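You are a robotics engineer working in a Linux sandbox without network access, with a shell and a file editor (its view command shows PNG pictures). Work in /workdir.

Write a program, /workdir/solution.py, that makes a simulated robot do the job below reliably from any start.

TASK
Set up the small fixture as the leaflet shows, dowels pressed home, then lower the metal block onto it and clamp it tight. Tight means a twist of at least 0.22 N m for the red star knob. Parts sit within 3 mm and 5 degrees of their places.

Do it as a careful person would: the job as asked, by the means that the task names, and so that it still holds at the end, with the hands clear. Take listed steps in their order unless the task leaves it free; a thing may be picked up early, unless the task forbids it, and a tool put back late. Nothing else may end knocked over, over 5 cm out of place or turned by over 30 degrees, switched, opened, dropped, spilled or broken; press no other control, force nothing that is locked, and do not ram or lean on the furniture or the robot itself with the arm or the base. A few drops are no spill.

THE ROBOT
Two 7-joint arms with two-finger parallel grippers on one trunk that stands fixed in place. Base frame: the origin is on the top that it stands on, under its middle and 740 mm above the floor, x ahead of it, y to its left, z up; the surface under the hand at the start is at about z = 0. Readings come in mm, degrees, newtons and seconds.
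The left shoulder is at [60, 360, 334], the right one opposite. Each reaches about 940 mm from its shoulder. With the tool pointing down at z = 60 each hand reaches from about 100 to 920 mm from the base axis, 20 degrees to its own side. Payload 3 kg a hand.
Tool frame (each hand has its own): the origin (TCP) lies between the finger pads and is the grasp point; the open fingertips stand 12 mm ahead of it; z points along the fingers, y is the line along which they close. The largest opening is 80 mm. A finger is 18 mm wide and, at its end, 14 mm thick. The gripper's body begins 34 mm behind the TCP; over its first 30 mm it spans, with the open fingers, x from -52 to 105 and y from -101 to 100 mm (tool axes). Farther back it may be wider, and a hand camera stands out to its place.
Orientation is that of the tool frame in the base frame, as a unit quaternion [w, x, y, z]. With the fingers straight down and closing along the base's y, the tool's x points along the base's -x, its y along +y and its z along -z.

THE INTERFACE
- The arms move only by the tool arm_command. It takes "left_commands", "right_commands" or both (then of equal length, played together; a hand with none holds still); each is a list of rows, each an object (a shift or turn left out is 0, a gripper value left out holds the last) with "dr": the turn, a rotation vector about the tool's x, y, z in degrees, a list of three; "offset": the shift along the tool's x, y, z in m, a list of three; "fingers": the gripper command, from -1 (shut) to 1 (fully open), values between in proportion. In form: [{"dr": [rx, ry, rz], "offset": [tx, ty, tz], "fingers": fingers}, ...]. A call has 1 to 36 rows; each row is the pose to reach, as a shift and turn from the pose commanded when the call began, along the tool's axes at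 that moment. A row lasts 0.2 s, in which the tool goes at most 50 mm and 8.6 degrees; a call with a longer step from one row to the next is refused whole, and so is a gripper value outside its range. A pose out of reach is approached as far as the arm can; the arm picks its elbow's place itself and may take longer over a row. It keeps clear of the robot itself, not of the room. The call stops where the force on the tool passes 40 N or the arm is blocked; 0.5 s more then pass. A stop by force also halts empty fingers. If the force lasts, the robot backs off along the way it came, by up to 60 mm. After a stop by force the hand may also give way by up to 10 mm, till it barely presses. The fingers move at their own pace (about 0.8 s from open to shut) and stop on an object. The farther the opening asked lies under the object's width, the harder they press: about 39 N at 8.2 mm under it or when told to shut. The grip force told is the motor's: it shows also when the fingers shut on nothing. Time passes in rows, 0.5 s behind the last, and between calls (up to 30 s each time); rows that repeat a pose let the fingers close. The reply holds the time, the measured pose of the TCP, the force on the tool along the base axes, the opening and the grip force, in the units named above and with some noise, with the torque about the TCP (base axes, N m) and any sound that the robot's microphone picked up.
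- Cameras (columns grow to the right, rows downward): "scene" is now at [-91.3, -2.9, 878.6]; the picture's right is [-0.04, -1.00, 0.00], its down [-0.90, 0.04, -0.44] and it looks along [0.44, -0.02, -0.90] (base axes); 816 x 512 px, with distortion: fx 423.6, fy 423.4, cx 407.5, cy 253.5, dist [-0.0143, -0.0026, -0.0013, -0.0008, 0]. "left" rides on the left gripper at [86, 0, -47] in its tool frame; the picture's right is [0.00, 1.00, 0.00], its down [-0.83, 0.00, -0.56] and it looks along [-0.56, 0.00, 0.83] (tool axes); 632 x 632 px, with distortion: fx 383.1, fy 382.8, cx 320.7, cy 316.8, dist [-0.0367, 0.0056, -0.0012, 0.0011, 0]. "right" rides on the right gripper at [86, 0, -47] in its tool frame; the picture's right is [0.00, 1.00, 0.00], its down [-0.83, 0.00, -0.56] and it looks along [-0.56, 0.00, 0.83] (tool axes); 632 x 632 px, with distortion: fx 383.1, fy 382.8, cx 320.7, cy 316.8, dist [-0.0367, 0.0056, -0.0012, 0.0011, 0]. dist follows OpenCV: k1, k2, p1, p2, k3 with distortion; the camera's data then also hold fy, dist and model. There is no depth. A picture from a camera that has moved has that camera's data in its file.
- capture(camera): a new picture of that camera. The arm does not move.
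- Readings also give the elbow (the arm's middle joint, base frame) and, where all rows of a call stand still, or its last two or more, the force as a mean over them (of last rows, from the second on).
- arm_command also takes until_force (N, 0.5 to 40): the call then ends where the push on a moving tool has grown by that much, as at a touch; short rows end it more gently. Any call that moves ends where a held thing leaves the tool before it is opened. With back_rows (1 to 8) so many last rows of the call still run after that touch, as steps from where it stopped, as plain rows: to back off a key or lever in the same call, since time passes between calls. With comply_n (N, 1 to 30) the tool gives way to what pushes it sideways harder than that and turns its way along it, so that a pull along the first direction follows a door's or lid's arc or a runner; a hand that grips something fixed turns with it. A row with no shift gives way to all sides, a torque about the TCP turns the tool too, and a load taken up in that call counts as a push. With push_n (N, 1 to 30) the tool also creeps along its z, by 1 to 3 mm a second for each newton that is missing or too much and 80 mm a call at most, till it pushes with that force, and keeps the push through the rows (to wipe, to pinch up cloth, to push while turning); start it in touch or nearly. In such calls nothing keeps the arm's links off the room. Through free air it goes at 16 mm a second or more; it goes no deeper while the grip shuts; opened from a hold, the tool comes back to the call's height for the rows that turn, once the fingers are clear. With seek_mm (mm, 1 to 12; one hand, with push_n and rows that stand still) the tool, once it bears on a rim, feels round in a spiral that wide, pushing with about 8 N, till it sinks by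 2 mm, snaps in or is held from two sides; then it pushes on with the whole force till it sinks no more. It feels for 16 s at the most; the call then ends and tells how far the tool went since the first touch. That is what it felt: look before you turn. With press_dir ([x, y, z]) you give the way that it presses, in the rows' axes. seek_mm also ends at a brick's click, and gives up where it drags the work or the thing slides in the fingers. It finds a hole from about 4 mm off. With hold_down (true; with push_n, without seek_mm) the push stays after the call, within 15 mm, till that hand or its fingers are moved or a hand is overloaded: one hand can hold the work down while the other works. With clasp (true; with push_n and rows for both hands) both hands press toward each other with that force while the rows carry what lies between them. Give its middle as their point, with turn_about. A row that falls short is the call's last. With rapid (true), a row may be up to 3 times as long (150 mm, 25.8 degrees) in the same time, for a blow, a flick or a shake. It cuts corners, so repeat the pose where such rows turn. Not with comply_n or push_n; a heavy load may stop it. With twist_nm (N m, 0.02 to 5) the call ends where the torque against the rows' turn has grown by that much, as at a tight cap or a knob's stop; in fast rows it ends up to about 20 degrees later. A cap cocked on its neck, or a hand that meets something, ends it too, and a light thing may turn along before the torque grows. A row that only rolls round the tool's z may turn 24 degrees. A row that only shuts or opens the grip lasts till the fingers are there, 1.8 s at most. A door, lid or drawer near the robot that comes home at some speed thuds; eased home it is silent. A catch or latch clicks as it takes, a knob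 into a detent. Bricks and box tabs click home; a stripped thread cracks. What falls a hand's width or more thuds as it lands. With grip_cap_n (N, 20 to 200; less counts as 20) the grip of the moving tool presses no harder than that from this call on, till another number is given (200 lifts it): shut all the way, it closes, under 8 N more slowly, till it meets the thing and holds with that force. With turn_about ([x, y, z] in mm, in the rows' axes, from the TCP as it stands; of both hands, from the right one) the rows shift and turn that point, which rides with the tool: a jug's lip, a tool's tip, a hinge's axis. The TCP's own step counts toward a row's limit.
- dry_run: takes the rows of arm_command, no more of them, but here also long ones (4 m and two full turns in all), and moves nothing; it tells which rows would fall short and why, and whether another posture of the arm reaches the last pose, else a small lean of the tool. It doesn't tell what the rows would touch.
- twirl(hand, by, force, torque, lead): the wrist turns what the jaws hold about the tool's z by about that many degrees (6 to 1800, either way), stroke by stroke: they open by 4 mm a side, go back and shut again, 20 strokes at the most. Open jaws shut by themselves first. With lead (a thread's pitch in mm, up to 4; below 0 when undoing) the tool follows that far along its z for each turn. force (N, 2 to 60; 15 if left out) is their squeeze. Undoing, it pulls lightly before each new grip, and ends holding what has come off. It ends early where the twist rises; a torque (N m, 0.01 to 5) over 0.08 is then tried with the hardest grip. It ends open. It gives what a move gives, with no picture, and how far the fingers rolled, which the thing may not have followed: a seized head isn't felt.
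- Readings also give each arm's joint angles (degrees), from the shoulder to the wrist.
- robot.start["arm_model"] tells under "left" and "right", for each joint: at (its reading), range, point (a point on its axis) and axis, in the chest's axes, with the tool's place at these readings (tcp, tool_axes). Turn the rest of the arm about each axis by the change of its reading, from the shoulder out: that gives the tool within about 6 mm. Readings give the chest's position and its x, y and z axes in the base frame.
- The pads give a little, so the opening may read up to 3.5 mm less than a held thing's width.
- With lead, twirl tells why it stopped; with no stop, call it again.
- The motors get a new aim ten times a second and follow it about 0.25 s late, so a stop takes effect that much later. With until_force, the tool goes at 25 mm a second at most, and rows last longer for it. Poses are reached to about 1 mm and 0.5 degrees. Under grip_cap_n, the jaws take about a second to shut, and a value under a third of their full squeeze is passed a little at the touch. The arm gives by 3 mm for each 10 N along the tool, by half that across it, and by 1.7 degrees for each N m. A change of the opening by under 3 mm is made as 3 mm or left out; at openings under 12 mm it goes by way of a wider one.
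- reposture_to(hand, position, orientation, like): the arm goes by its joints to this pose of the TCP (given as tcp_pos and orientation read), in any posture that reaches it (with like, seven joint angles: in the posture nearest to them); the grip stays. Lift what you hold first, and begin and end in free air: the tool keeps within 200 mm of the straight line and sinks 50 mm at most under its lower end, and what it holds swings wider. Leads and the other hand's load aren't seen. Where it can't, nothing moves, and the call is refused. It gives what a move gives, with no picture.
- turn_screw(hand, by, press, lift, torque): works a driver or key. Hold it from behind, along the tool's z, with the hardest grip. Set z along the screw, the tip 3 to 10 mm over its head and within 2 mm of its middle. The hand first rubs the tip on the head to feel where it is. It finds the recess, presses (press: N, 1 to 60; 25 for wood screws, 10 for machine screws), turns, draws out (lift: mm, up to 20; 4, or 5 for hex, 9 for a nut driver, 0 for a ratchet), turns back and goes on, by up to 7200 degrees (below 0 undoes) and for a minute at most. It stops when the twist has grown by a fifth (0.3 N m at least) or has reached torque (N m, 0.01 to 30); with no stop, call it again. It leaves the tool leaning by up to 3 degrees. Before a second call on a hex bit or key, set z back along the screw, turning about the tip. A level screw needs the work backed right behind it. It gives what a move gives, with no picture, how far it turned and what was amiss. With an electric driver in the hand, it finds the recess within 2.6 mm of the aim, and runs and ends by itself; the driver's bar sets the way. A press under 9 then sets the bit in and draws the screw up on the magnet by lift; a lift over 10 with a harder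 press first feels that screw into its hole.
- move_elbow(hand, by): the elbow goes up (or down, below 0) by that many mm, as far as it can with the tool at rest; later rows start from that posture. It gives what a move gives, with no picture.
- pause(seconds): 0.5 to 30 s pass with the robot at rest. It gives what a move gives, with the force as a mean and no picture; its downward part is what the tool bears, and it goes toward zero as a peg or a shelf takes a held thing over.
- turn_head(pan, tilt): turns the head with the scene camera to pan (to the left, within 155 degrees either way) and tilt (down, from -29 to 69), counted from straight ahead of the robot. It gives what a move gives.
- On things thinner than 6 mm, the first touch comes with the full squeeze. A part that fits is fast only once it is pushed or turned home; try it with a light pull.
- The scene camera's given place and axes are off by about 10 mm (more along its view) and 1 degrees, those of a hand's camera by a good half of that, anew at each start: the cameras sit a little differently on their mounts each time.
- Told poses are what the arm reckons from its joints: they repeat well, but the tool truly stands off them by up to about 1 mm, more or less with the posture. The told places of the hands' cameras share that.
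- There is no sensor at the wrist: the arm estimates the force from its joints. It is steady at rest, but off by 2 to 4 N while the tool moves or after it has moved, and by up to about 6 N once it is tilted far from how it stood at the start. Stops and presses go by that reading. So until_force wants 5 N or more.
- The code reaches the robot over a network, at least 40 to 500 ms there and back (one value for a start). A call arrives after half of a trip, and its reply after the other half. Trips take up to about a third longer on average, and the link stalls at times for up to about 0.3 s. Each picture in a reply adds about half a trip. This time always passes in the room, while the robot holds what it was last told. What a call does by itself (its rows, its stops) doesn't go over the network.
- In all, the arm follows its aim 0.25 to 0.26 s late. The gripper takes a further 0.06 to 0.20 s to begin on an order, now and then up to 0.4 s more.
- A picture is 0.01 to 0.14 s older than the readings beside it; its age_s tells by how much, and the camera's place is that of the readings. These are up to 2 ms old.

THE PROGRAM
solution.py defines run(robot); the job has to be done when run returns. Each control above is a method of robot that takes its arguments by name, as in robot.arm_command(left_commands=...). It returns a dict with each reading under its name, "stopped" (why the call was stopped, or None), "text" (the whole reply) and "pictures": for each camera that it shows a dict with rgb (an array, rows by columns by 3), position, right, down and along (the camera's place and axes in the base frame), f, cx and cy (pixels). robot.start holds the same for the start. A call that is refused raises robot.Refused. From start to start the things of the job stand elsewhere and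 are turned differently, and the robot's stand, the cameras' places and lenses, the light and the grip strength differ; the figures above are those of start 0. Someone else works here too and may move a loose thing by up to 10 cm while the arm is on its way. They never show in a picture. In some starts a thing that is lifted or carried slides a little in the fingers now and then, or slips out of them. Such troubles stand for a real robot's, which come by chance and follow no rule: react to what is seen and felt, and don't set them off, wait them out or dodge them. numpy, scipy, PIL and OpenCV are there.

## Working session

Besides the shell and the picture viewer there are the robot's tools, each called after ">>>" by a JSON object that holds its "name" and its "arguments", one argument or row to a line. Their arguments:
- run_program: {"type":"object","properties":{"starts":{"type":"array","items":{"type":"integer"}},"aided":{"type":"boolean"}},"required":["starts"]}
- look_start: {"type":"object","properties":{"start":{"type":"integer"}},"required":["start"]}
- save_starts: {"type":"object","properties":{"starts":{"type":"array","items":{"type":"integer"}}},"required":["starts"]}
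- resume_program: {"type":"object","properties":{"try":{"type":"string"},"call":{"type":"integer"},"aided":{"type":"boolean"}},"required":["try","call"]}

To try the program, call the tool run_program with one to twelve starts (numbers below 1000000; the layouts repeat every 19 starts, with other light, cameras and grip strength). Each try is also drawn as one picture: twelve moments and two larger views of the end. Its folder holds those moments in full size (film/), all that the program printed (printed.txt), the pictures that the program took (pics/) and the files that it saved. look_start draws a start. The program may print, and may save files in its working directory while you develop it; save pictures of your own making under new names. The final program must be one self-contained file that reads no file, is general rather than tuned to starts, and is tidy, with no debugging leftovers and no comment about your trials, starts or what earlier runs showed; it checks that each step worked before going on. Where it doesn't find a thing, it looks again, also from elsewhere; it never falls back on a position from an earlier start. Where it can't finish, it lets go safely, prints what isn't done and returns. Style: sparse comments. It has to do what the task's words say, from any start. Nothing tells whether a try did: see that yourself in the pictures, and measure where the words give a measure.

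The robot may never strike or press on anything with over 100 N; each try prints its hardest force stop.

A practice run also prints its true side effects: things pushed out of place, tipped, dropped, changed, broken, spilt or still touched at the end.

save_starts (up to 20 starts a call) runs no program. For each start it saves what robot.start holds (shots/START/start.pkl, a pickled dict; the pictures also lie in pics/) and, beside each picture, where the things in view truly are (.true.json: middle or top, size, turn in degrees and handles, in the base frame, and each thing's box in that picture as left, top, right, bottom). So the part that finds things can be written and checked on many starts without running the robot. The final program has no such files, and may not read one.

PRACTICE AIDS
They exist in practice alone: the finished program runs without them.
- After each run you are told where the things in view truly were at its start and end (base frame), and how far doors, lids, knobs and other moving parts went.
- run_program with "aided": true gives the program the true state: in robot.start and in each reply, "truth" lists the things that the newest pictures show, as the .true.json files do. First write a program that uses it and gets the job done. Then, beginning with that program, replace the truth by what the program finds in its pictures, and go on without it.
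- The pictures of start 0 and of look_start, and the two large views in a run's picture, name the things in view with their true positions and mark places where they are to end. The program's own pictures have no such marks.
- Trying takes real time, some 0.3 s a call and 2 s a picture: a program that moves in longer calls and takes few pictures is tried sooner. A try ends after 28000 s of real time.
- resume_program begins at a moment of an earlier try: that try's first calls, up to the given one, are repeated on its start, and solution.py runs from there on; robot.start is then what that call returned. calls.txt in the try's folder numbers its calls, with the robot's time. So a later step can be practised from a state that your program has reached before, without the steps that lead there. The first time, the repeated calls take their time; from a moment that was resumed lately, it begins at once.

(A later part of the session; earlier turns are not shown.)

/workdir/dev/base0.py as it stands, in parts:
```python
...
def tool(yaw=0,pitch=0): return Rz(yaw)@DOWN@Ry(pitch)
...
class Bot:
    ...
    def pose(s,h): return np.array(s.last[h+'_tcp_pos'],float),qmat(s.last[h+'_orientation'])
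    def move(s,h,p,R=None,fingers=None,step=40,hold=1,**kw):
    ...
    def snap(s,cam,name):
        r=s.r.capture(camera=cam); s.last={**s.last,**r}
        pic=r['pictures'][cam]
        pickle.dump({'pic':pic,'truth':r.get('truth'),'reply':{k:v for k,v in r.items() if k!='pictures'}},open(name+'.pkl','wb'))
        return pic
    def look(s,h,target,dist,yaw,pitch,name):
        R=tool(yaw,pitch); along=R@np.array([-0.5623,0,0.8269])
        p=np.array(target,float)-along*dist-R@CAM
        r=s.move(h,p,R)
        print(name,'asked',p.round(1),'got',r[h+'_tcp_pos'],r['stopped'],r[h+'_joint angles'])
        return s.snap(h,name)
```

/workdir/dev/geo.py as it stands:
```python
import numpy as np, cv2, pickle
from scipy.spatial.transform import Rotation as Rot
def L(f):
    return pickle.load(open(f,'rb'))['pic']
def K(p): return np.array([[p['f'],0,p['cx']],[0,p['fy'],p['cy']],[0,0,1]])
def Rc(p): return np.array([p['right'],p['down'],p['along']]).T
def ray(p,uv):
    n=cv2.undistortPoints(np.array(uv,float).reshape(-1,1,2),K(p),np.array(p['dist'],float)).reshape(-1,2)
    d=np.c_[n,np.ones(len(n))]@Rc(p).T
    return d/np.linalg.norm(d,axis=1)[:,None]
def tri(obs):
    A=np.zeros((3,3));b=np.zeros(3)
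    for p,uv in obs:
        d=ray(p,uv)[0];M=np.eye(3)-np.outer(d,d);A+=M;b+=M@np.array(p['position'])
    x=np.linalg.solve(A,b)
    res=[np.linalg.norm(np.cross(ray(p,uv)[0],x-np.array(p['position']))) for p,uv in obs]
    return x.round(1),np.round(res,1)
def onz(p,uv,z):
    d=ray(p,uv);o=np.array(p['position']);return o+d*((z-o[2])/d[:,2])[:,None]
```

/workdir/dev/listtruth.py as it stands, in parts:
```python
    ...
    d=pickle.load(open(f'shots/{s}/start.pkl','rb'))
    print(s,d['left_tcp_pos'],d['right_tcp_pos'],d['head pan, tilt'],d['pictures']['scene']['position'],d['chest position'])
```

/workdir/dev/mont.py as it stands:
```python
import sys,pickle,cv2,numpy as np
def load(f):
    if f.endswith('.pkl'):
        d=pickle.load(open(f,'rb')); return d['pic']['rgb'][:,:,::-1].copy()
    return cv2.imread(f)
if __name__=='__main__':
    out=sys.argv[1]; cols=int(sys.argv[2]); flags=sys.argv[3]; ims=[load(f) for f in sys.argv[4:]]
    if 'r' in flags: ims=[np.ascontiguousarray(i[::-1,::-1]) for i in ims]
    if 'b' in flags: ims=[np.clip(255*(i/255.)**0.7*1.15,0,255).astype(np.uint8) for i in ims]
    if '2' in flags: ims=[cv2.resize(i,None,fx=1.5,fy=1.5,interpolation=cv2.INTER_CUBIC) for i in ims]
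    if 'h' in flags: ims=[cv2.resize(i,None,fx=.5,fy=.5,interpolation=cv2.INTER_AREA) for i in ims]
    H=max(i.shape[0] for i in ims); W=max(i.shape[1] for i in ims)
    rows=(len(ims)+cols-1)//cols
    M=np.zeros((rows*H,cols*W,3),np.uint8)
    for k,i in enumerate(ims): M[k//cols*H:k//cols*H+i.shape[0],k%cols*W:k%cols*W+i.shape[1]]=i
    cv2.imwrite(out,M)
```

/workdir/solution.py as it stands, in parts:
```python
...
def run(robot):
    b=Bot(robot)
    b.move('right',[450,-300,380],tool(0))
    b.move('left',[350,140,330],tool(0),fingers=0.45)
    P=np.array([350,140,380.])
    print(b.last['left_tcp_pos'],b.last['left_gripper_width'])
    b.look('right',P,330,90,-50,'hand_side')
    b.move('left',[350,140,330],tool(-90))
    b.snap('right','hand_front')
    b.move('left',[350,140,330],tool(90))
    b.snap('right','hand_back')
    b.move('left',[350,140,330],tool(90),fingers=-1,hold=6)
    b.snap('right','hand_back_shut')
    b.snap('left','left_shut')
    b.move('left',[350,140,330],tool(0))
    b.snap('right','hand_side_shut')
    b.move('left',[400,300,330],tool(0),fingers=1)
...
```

View /workdir/dev/a.png

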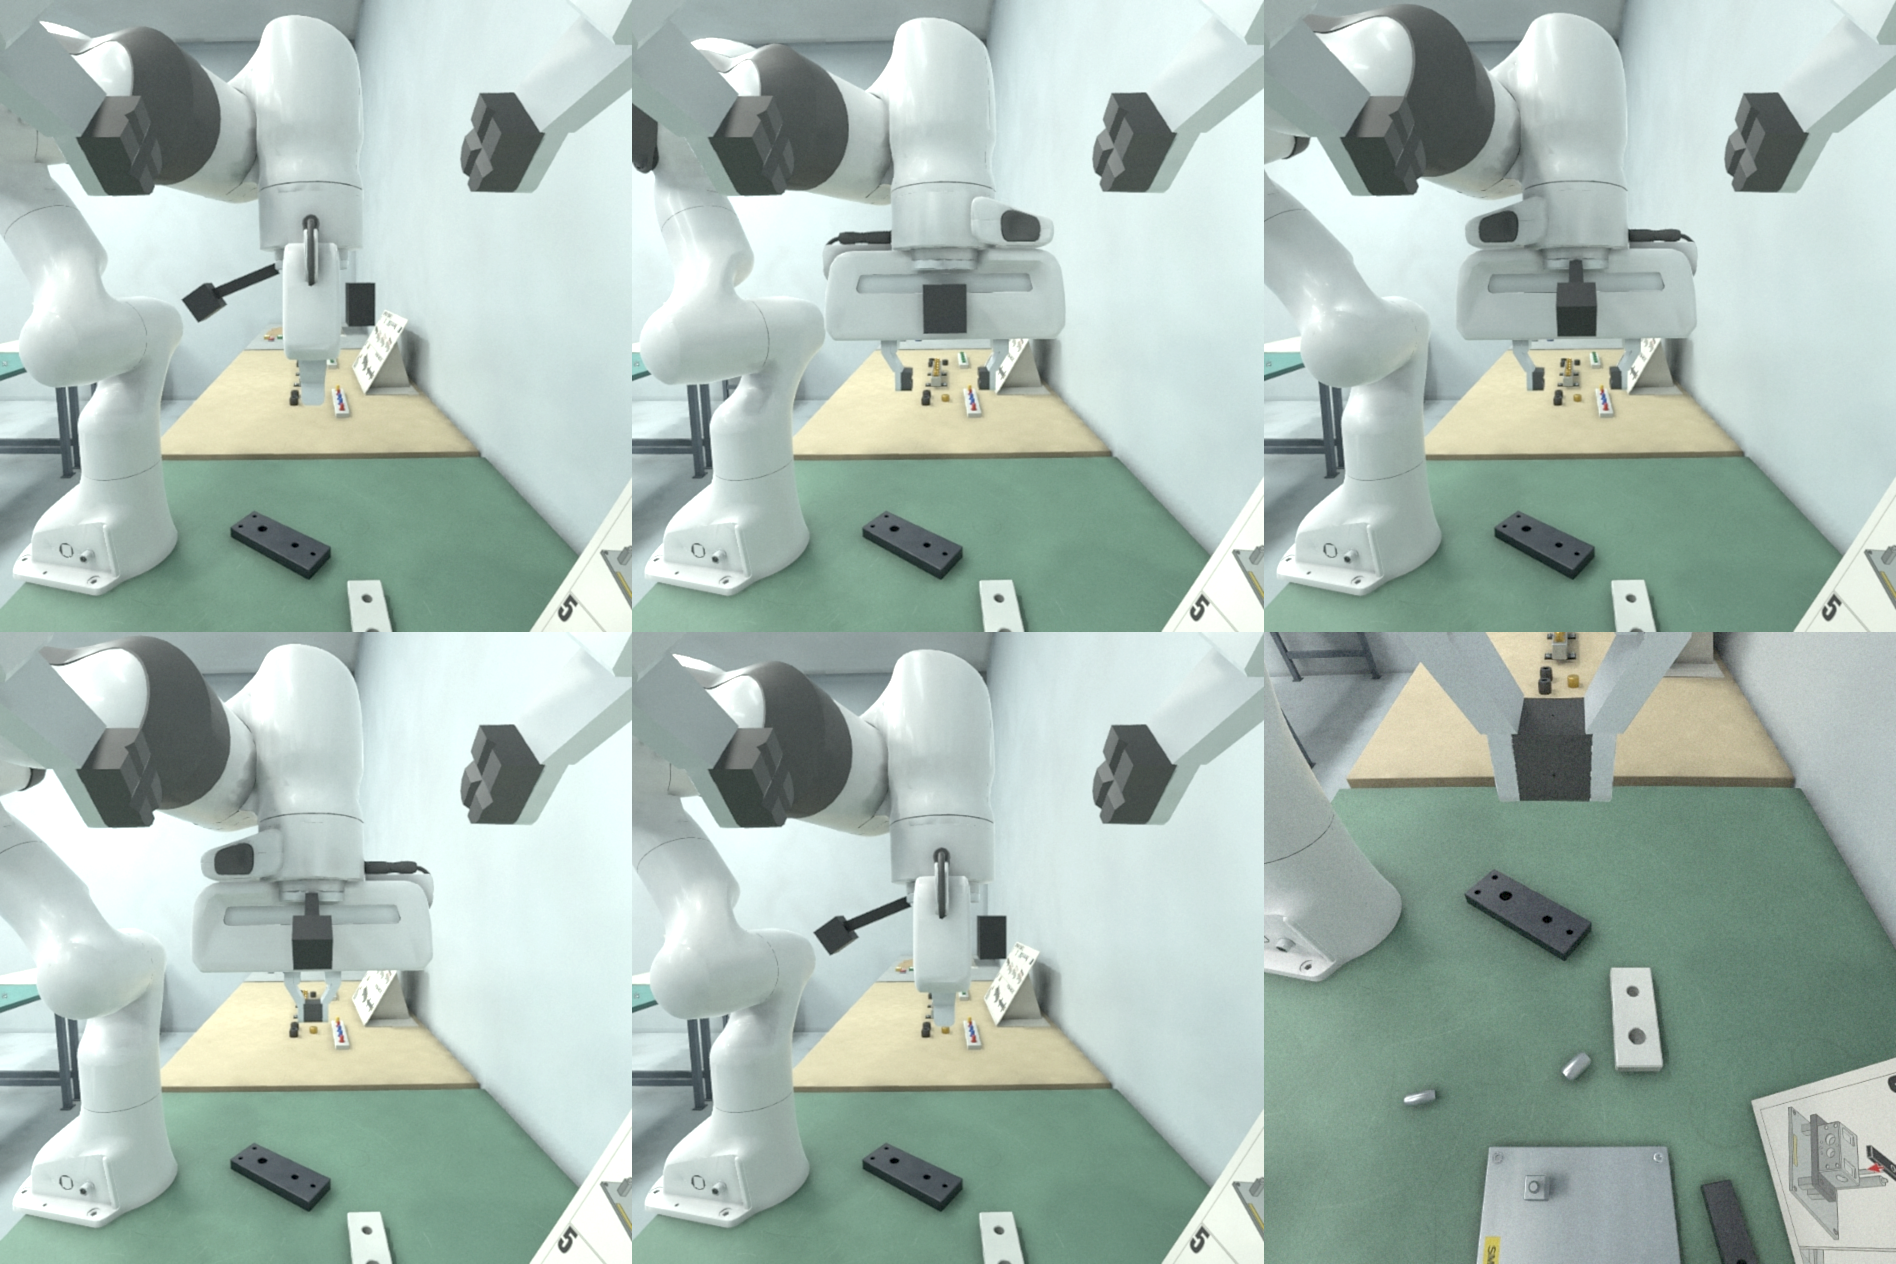

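View /workdir/dev/b.png

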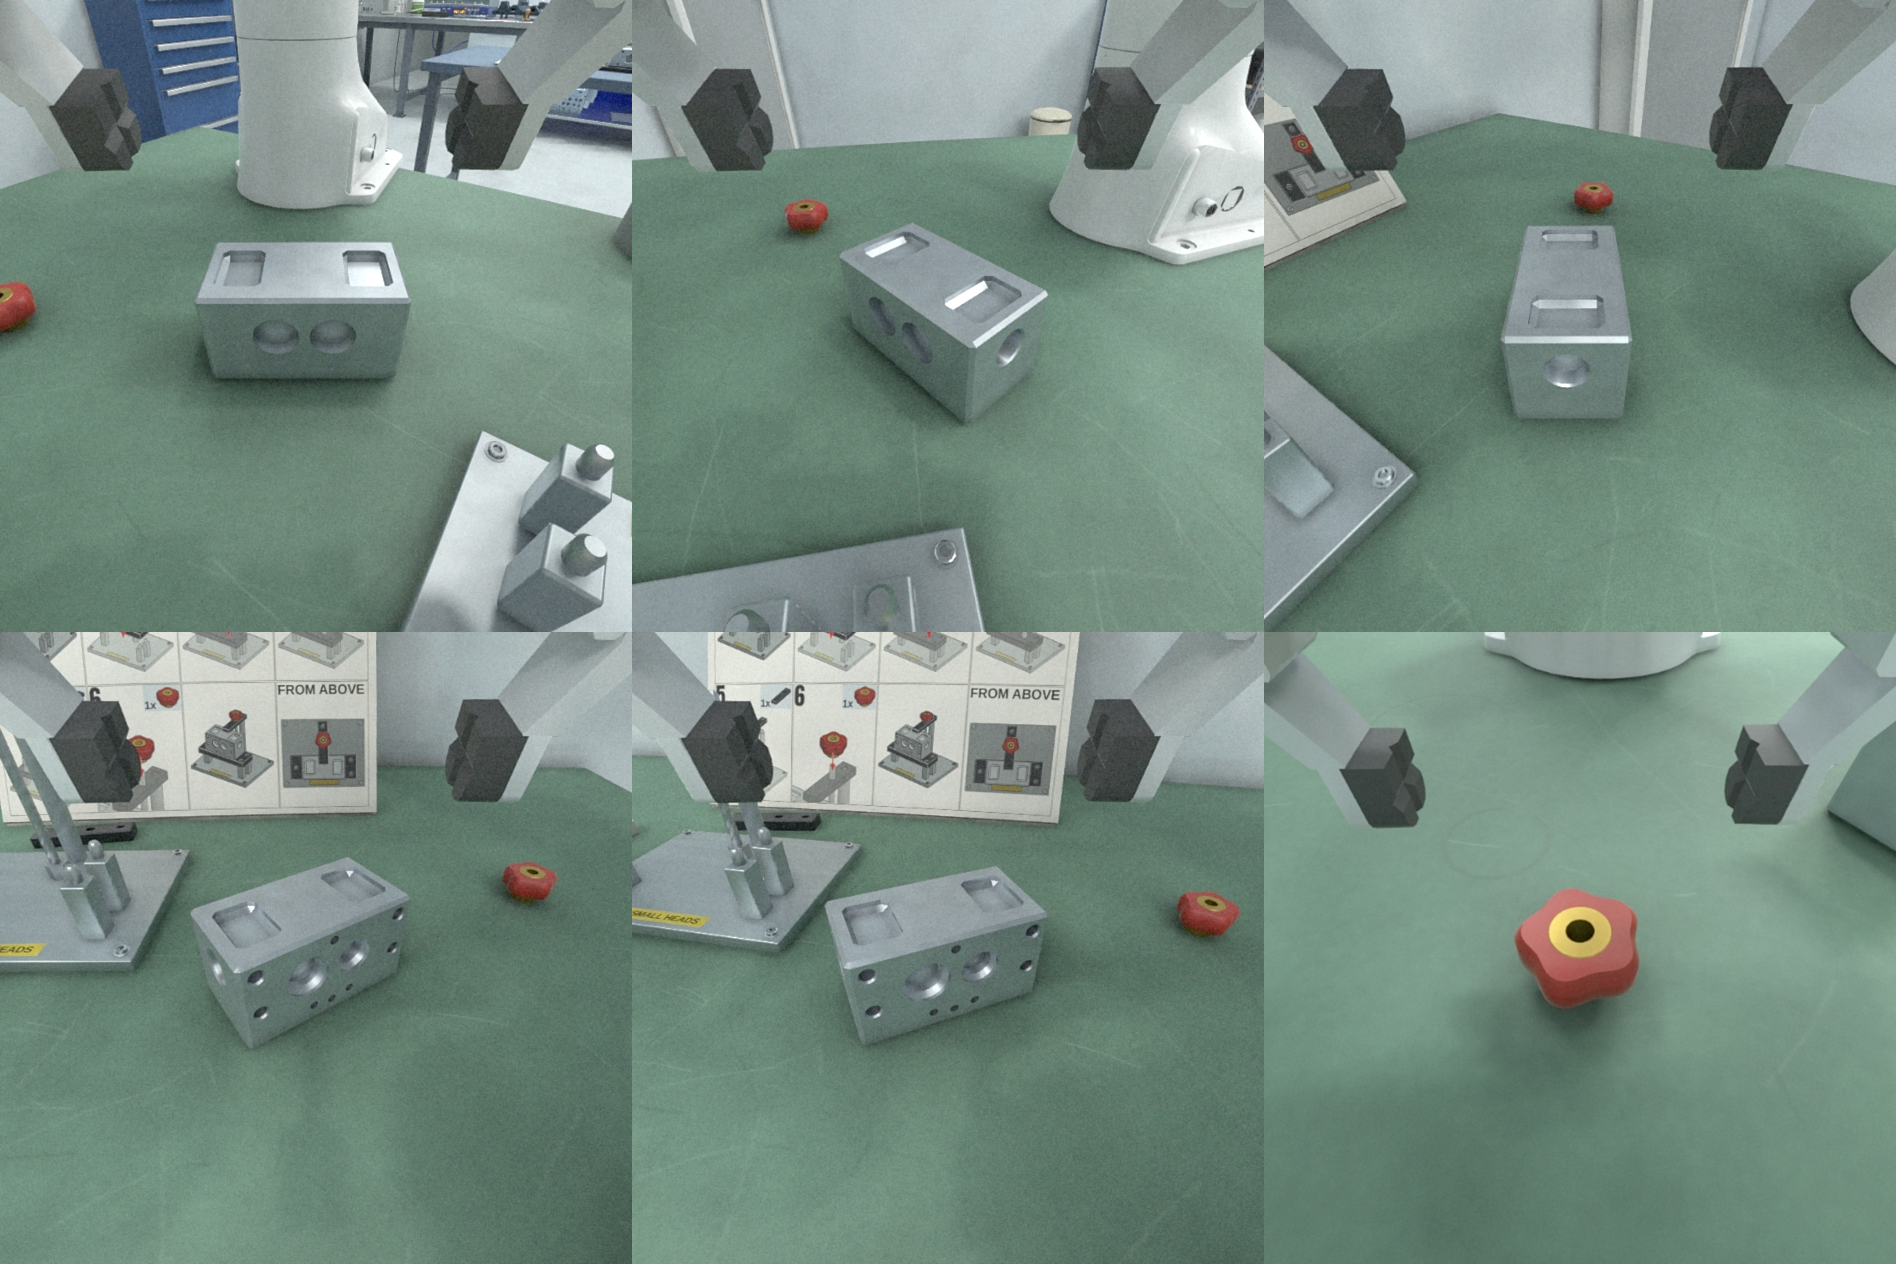

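```bash
cd /workdir/dev; cat > t2.py <<'E'
from geo import *
R='../runs/004_start0/'
def ortho(name,plane_y,out):
    d=pickle.load(open(R+name+'.pkl','rb'));p=d['pic'];t=np.array(d['reply']['left_tcp_pos'])
    s=3; xs=np.arange(-130,130,1/s); zs=np.arange(200,-30,-1/s)
    X,Z=np.meshgrid(xs,zs);P=np.stack([X+t[0],np.full_like(X,t[1]+plane_y),Z+t[2]],-1).reshape(-1,3)
    c=(P-np.array(p['position']))@Rc(p)
    uv=cv2.projectPoints(c,np.zeros(3),np.zeros(3),K(p),np.array(p['dist'],float))[0].reshape(*X.shape,2).astype(np.float32)
    im=cv2.remap(p['rgb'][:,:,::-1],uv[...,0],uv[...,1],cv2.INTER_CUBIC)
    for x in range(-120,121,20): cv2.line(im,(int((x+130)*s),0),(int((x+130)*s),999),(0,0,255) if x==0 else (255,128,0),1); cv2.putText(im,str(x),(int((x+130)*s),12),0,.4,(0,0,0))
    for z in range(-20,200,20): cv2.line(im,(0,int((200-z)*s)),(999,int((200-z)*s)),(0,0,255) if z==0 else (255,128,0),1); cv2.putText(im,str(z),(0,int((200-z)*s)),0,.4,(0,0,0))
    return im
cv2.imwrite('a.png',np.hstack([ortho('hand_side',0,0),ortho('hand_front',0,0)]))
E
python3 t2.py
```

```text
Traceback (most recent call last):
  File "/workdir/dev/t2.py", line 13, in <module>
    cv2.imwrite('a.png',np.hstack([ortho('hand_side',0,0),ortho('hand_front',0,0)]))
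                                   ~~~~~^^^^^^^^^^^^^^^^^
  File "/workdir/dev/t2.py", line 4, in ortho
    d=pickle.load(open(R+name+'.pkl','rb'));p=d['pic'];t=np.array(d['reply']['left_tcp_pos'])
                                                                  ~~~~~~~~~~^^^^^^^^^^^^^^^^
KeyError: 'left_tcp_pos'
```

View /workdir/dev/a.png

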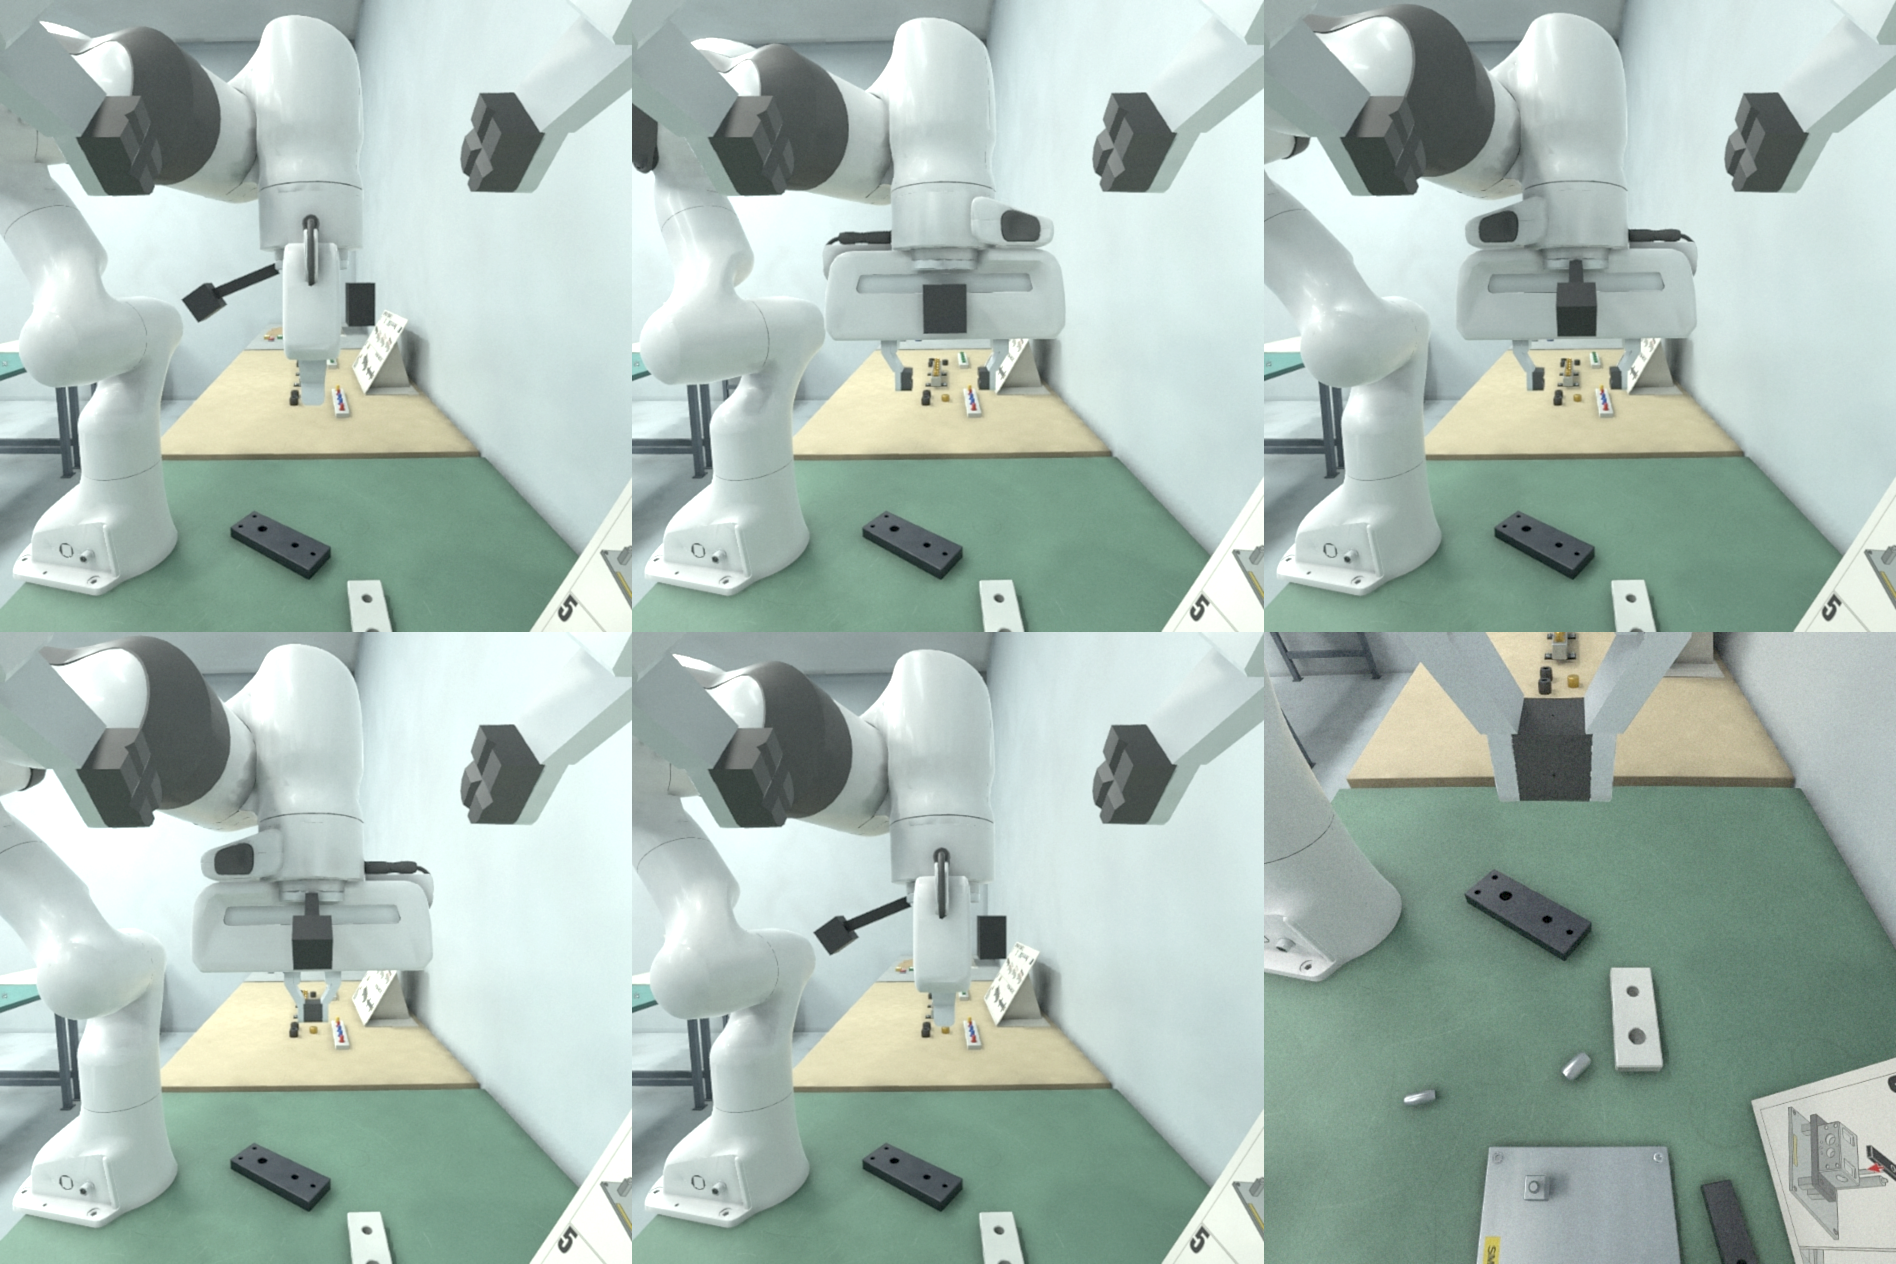

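```bash
cd /workdir/dev; sed -i "s/t=np.array(d\['reply'\]\['left_tcp_pos'\])/t=np.array([349.7,139.7,330])/" t2.py; python3 t2.py && echo ok; python3 -c "
import pickle
print(pickle.load(open('../runs/004_start0/hand_side.pkl','rb'))['reply'].keys())"
```

```text
ok
dict_keys(['stopped', 'text', 'taken', 'truth'])
```

View /workdir/dev/a.png

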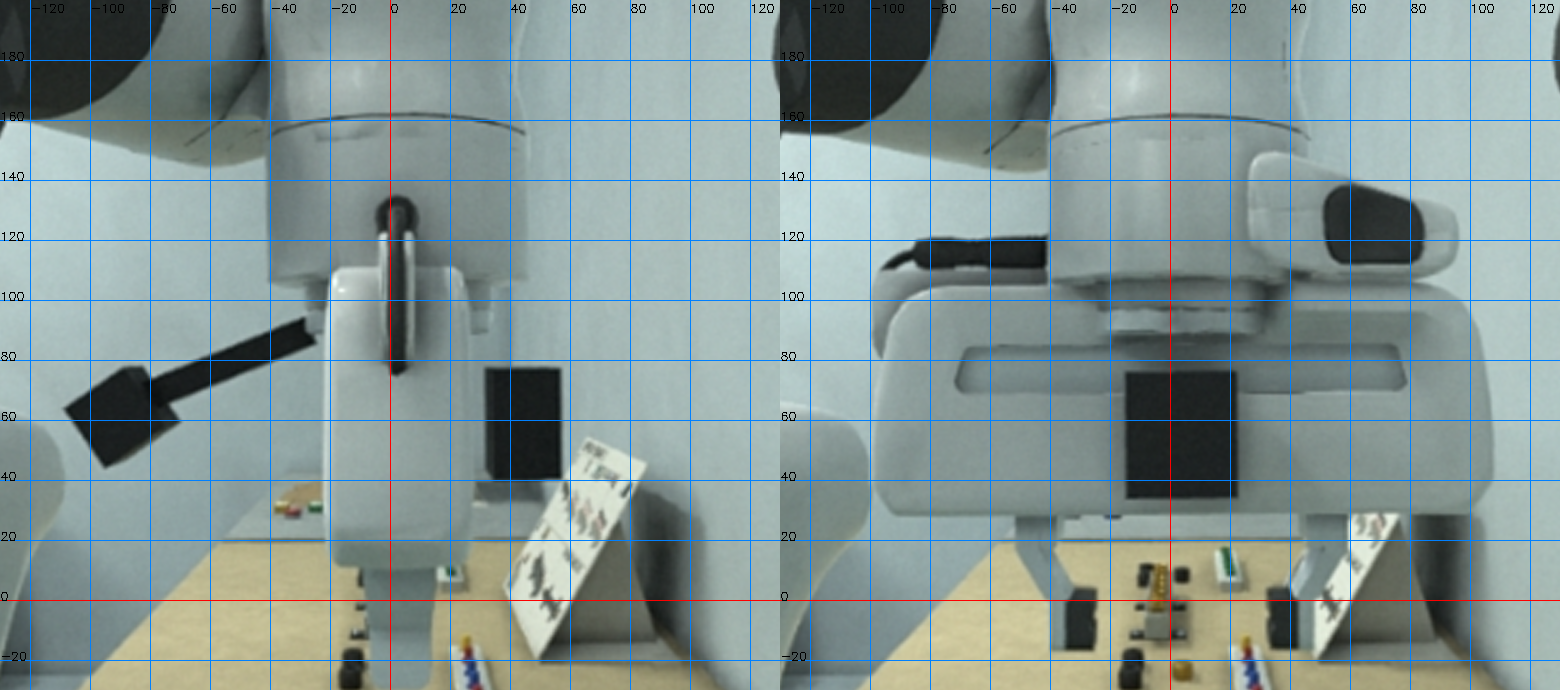

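```bash
cd /workdir; python3 - <<'E'
s=open('dev/base0.py').read()
s=s.replace("""'reply':{k:v for k,v in r.items() if k!='pictures'}}""","""'reply':{k:v for k,v in s.last.items() if k!='pictures'}}""")
s=s.replace("r=s.move(h,p,R)\n","r=s.move(h,p,R,hold=3,fingers=fingers)\n").replace("def look(s,h,target,dist,yaw,pitch,name):","def look(s,h,target,dist,yaw,pitch,name,fingers=None):")
open('dev/base0.py','w').write(s)
E
cat dev/base0.py > solution.py; cat >> solution.py <<'E'
def run(robot):
    b=Bot(robot)
    s=robot.start
    p=s['pictures']['scene']; im=p['rgb'].astype(float)
    m=(im[...,0]>1.5*im[...,2])&(im[...,1]>1.5*im[...,2])&(im[...,0]>0.85*im[...,1])&(im[...,1]>0.7*im[...,0])
    m[:,:250]=0
    n,lab,st,c=cv2.connectedComponentsWithStats(cv2.dilate(m.astype(np.uint8),np.ones((3,5),np.uint8)))
    k=1+np.argmax(st[1:,4]); u,v=c[k]
    d=np.array(p['along'])+np.array(p['right'])*(u-p['cx'])/p['f']+np.array(p['down'])*(v-p['cy'])/p['f']
    o=np.array(p['position']); lab=o+d*(8-o[2])/d[2]; C=lab+[66,0,20]; print('base about',C)
    for h,sg in (('left',1),('right',-1)):
        p0,_=b.pose(h); b.move(h,[p0[0],p0[1],400],tool(0)); b.move(h,[400,sg*380,400],tool(0))
    for h,sg in (('left',1),('right',-1)):
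        k=0
        for yaw,pitch,dist,f in ((0,0,300,1),(0,30,280,1),(45,15,270,.5),(90,0,260,0),(90,30,270,-.5),(135,15,280,1),(90,20,350,1),(20,34,380,1),(-45,15,280,-1),(-80,20,280,1),(0,10,260,1)):
            b.look(h,C,dist,-sg*yaw,pitch,'%s_%02d'%(h,k),fingers=f); k+=1
        p0,R0=b.pose(h)
        for dz in (0.2,0.2,0.2,-0.2,-0.2,-0.2,0.5,0.5,-1):
            r=b.last=robot.arm_command(**{h+'_commands':[{'offset':[dz/1000,dz/1000,dz/1000]}]*2})
            print(dz,(R0.T@(np.array(r[h+'_tcp_pos'])-p0)).round(2),r[h+'_contact_force'])
        b.move(h,[400,sg*380,400],tool(0))
E
```

```text
(no output)
```

>>> {"name": "run_program", "arguments": {
  "starts": [0,2],
  "aided": true
}}

```text
start 0: the program ran to its end; ended at 90 s after 68 calls; force stops 0; side effects: none; picture: runs/005_start0/film.png
truly, at the start (base frame, mm): pallet plate middle [294.0, 360.0, 9.0], turned 144.0 degrees; metal block middle [273.0, -206.0, 29.0], turned -56.0 degrees; clamp strap middle [477.0, 22.0, 6.0], turned -171.0 degrees; thin dowel middle [211.0, 139.0, 6.0], turned 12.0 degrees; thick dowel middle [354.0, 168.0, 8.0], turned -37.0 degrees; red star knob middle [366.0, -382.0, 12.0], turned 69.0 degrees; leaflet middle [621.0, -71.0, 133.0], turned -88.0 degrees; dowel holder middle [415.0, 220.0, 8.0], turned -90.0 degrees
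truly, at the end (base frame, mm): pallet plate middle [294.0, 360.0, 9.0], turned 144.0 degrees; metal block middle [273.0, -206.0, 29.0], turned -56.0 degrees; clamp strap middle [477.0, 22.0, 6.0], turned -171.0 degrees; thin dowel middle [211.0, 139.0, 6.0], turned 12.0 degrees; thick dowel middle [354.0, 168.0, 8.0], turned -37.0 degrees; red star knob middle [366.0, -382.0, 12.0], turned 69.0 degrees; dowel holder middle [415.0, 220.0, 8.0], turned -90.0 degrees
-15.9, 45.3, -74.3]
left_06 asked [369.1  36.9 293.7] got [368.8, 36.7, 293.2] None [7.3, -7.7, 42.7, 129.3, -7.8, 72.0, -37.6]
left_07 asked [410.1   0.8 320.9] got [410.2, 0.8, 321.5] None [7.2, 15.5, 37.2, 102.1, 4.9, 96.5, 25.2]
left_08 asked [354.1   0.6 224.7] got [353.8, 0.9, 224.1] None [8.8, -6.1, 38.0, 141.8, 26.9, 45.7, 72.2]
left_09 asked [368.4  11.7 225.8] got [368.8, 11.9, 226.4] None [4.6, -10.8, 42.0, 147.6, 42.1, 35.4, 93.1]
left_10 asked [339.   15.7 203.9] got [338.5, 15.1, 203.4] None [8.2, -4.0, 40.7, 141.9, 13.6, 48.6, 39.2]
0.2 [ 0.02  0.   -0.1 ] [-1.0, -0.4, 0.3]
0.2 [ 0.02  0.1  -0.1 ] [-1.0, -0.3, 0.4]
0.2 [ 0.62  0.8  -0.09] [-1.7, -1.2, 0.1]
-0.2 [ 0.62  0.7  -0.09] [-1.7, -1.2, 0.1]
-0.2 [ 0.72  0.7  -0.08] [-1.6, -1.2, 0.2]
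-0.2 [-0.02  0.1   0.1 ] [-1.8, 0.0, 0.2]
0.5 [-0.02  0.1   0.1 ] [-1.7, 0.0, 0.1]
0.5 [0.83 1.3  0.45] [-1.2, 0.1, -0.1]
-1 [-0.15  0.1   0.28] [-1.1, 0.7, 0.7]
right_00 asked [286.4  15.7 229.1] got [286.4, 15.9, 229.0] None [27.6, -11.4, 31.7, 146.5, 8.6, 43.6, 52.5]
right_01 asked [399.5  15.7 223.5] got [399.5, 15.1, 223.0] None [20.1, 14.5, 22.1, 116.5, 14.9, 73.6, 35.3]
right_02 asked [356.4   3.  215.3] got [356.9, 3.8, 215.7] None [23.5, 4.1, 27.0, 130.1, -0.6, 60.9, 6.2]
right_03 asked [369.1 -44.5 196. ] got [368.8, -45.1, 196.2] None [22.2, -5.8, 23.7, 147.6, 3.9, 37.8, -47.4]
right_04 asked [369.1  46.8 213.6] got [369.6, 47.6, 213.0] None [31.5, 19.1, 28.9, 112.0, -23.3, 79.8, -18.7]
right_05 asked [384.2   0.6 224.7] got [384.0, -0.3, 225.1] None [21.8, -1.1, 30.0, 136.8, -19.5, 47.6, -69.4]
right_06 asked [369.1  -5.5 293.7] got [369.3, -5.2, 293.6] None [22.2, -1.6, 31.1, 124.2, -11.6, 73.9, -32.5]
right_07 asked [410.1  30.6 320.9] got [410.0, 30.2, 320.9] None [21.3, 17.6, 24.6, 97.2, 7.5, 97.3, 25.9]
right_08 asked [354.1  30.7 224.7] got [353.7, 30.8, 224.8] None [24.5, -1.4, 25.0, 137.9, 22.5, 44.3, 78.1]
right_09 asked [368.4  19.6 225.8] got [369.0, 19.5, 225.8] None [23.9, -5.0, 25.2, 144.5, 34.7, 31.7, 100.9]
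right_10 asked [339.   15.7 203.9] got [339.0, 15.9, 203.7] None [25.7, 0.7, 25.5, 137.4, 10.2, 48.9, 44.1]
0.2 [-0.  -0.1 -0. ] [2.4, -1.1, -1.1]
0.2 [-0.  -0.1 -0. ] [2.3, -1.0, -1.2]
0.2 [ 1.16 -0.    0.31] [2.7, -1.0, -1.5]
-0.2 [ 1.16 -0.    0.31] [2.8, -1.1, -1.4]
-0.2 [-0.02  0.    0.1 ] [1.7, -1.7, -1.3]
-0.2 [ 0.08 -0.    0.12] [1.6, -1.8, -1.3]
0.5 [ 1.05 -0.1   0.39] [1.7, -1.7, -1.7]
0.5 [0.97 1.   0.28] [1.9, -1.4, -1.8]
-1 [ 0.06 -0.1   0.21] [1.7, -1.7, -2.0]

start 2: the program ran to its end; ended at 100 s after 68 calls; force stops 0; side effects: none; picture: runs/005_start2/film.png
truly, at the start (base frame, mm): pallet plate middle [245.0, 259.0, 9.0], turned 41.0 degrees; metal block middle [147.0, -57.0, 29.0], turned 180.0 degrees; clamp strap middle [179.0, -253.0, 6.0], turned 63.0 degrees; thin dowel middle [301.0, 420.0, 6.0], turned 106.0 degrees; thick dowel middle [168.0, 54.0, 8.0], turned -172.0 degrees; red star knob middle [405.0, -249.0, 12.0], turned 110.0 degrees; leaflet middle [623.0, -6.0, 133.0], turned -88.0 degrees; dowel holder middle [415.0, 270.0, 8.0], turned -90.0 degrees
truly, at the end (base frame, mm): pallet plate middle [245.0, 259.0, 9.0], turned 41.0 degrees; metal block middle [147.0, -57.0, 29.0], turned 180.0 degrees; clamp strap middle [179.0, -253.0, 6.0], turned 63.0 degrees; thin dowel middle [301.0, 420.0, 6.0], turned 106.0 degrees; thick dowel middle [168.0, 54.0, 8.0], turned -172.0 degrees; red star knob middle [405.0, -249.0, 12.0], turned 110.0 degrees; dowel holder middle [415.0, 270.0, 8.0], turned -90.0 degrees
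.2, -13.4, 27.6, 150.1, -13.2, 43.4, -77.1]
left_06 asked [345.7  75.4 293.7] got [345.5, 76.1, 293.5] None [15.4, -16.1, 33.4, 137.8, -5.0, 70.6, -41.1]
left_07 asked [386.6  39.3 320.9] got [386.7, 38.5, 321.2] None [9.1, 6.4, 31.6, 111.6, 8.5, 95.1, 19.8]
left_08 asked [330.6  39.2 224.7] got [331.3, 39.0, 224.2] None [10.7, -14.4, 35.3, 149.2, 32.7, 47.2, 66.4]
left_09 asked [345.   50.2 225.8] got [344.6, 50.2, 225.8] None [8.1, -19.0, 37.7, 154.5, 47.4, 38.6, 88.5]
left_10 asked [315.6  54.2 203.9] got [315.7, 54.2, 204.0] None [13.0, -12.3, 35.4, 149.5, 19.1, 49.3, 33.4]
0.2 [0. 0. 0.] [-0.6, -1.5, -0.3]
0.2 [-0.  -0.1 -0. ] [-0.3, -1.3, -0.3]
0.2 [-0.  -0.1 -0. ] [-0.3, -1.5, -0.4]
-0.2 [-0.  -0.1 -0. ] [-0.3, -1.3, -0.4]
-0.2 [-0.  -0.1 -0. ] [-0.4, -1.4, -0.5]
-0.2 [-0.  -0.1 -0. ] [-0.4, -1.5, -0.5]
0.5 [-0.  -0.1 -0. ] [-0.6, -1.5, -0.5]
0.5 [1.16 0.79 0.92] [-0.2, -1.2, 0.8]
-1 [ 0.33 -0.1  -0.14] [0.2, -0.7, 0.7]
right_00 asked [263.   54.2 229.1] got [265.5, 54.6, 228.1] None [26.1, -7.3, 37.8, 142.3, 6.2, 43.6, 59.3]
right_01 asked [376.1  54.2 223.5] got [376.6, 54.0, 223.6] None [18.4, 16.6, 28.8, 115.0, 14.5, 71.7, 40.4]
right_02 asked [333.   41.5 215.3] got [332.3, 41.5, 215.8] None [21.7, 7.3, 33.8, 126.9, -1.4, 61.8, 11.8]
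right_03 asked [345.7  -6.  196. ] got [346.1, -5.9, 195.8] None [19.1, -3.6, 32.3, 144.9, 2.9, 38.2, -41.1]
right_04 asked [345.7  85.3 213.6] got [345.2, 85.5, 213.0] None [31.4, 23.9, 34.2, 106.7, -24.3, 83.1, -14.0]
right_05 asked [360.7  39.2 224.7] got [361.5, 38.9, 225.9] None [18.5, 2.6, 38.6, 132.5, -21.8, 50.8, -63.5]
right_06 asked [345.7  33.  293.7] got [344.6, 33.2, 293.2] None [20.1, 1.8, 38.3, 120.5, -11.8, 75.5, -26.6]
right_07 asked [386.6  69.1 320.9] got [386.9, 69.5, 320.6] None [21.1, 20.9, 30.1, 94.2, 7.2, 97.0, 31.1]
right_08 asked [330.6  69.2 224.7] got [330.9, 69.1, 225.3] None [25.0, 1.0, 29.6, 135.6, 21.1, 42.6, 84.1]
right_09 asked [345.   58.2 225.8] got [345.0, 58.3, 225.2] None [24.8, -2.5, 29.5, 142.3, 32.8, 29.9, 107.1]
right_10 asked [315.6  54.2 203.9] got [316.2, 54.5, 204.3] None [26.0, 3.6, 30.2, 134.3, 8.5, 48.6, 50.3]
0.2 [-0.  -0.1  0. ] [0.0, -0.1, -0.8]
0.2 [ 1.19 -0.1   1.33] [0.4, 0.2, 0.0]
0.2 [ 1.11 -0.1   1.21] [0.4, 0.4, -0.2]
-0.2 [ 1.11 -0.1   1.21] [0.2, 0.2, -0.2]
-0.2 [ 0.78 -0.    0.75] [0.3, 0.3, -1.2]
-0.2 [0.88 0.1  0.76] [0.1, 0.4, -1.1]
0.5 [ 0.88 -0.    0.76] [0.2, 0.3, -1.2]
0.5 [1.75 0.9  1.02] [1.2, 0.2, -0.9]
-1 [ 0.19 -0.3   0.64] [1.3, 0.0, -0.4]
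```

```bash
cd /workdir; R=runs/005_start2; python3 dev/mont.py dev/a.png 3 r $R/left_01.pkl $R/left_03.pkl $R/left_08.pkl $R/right_01.pkl $R/right_04.pkl $R/right_10.pkl
```

```text
(no output)
```

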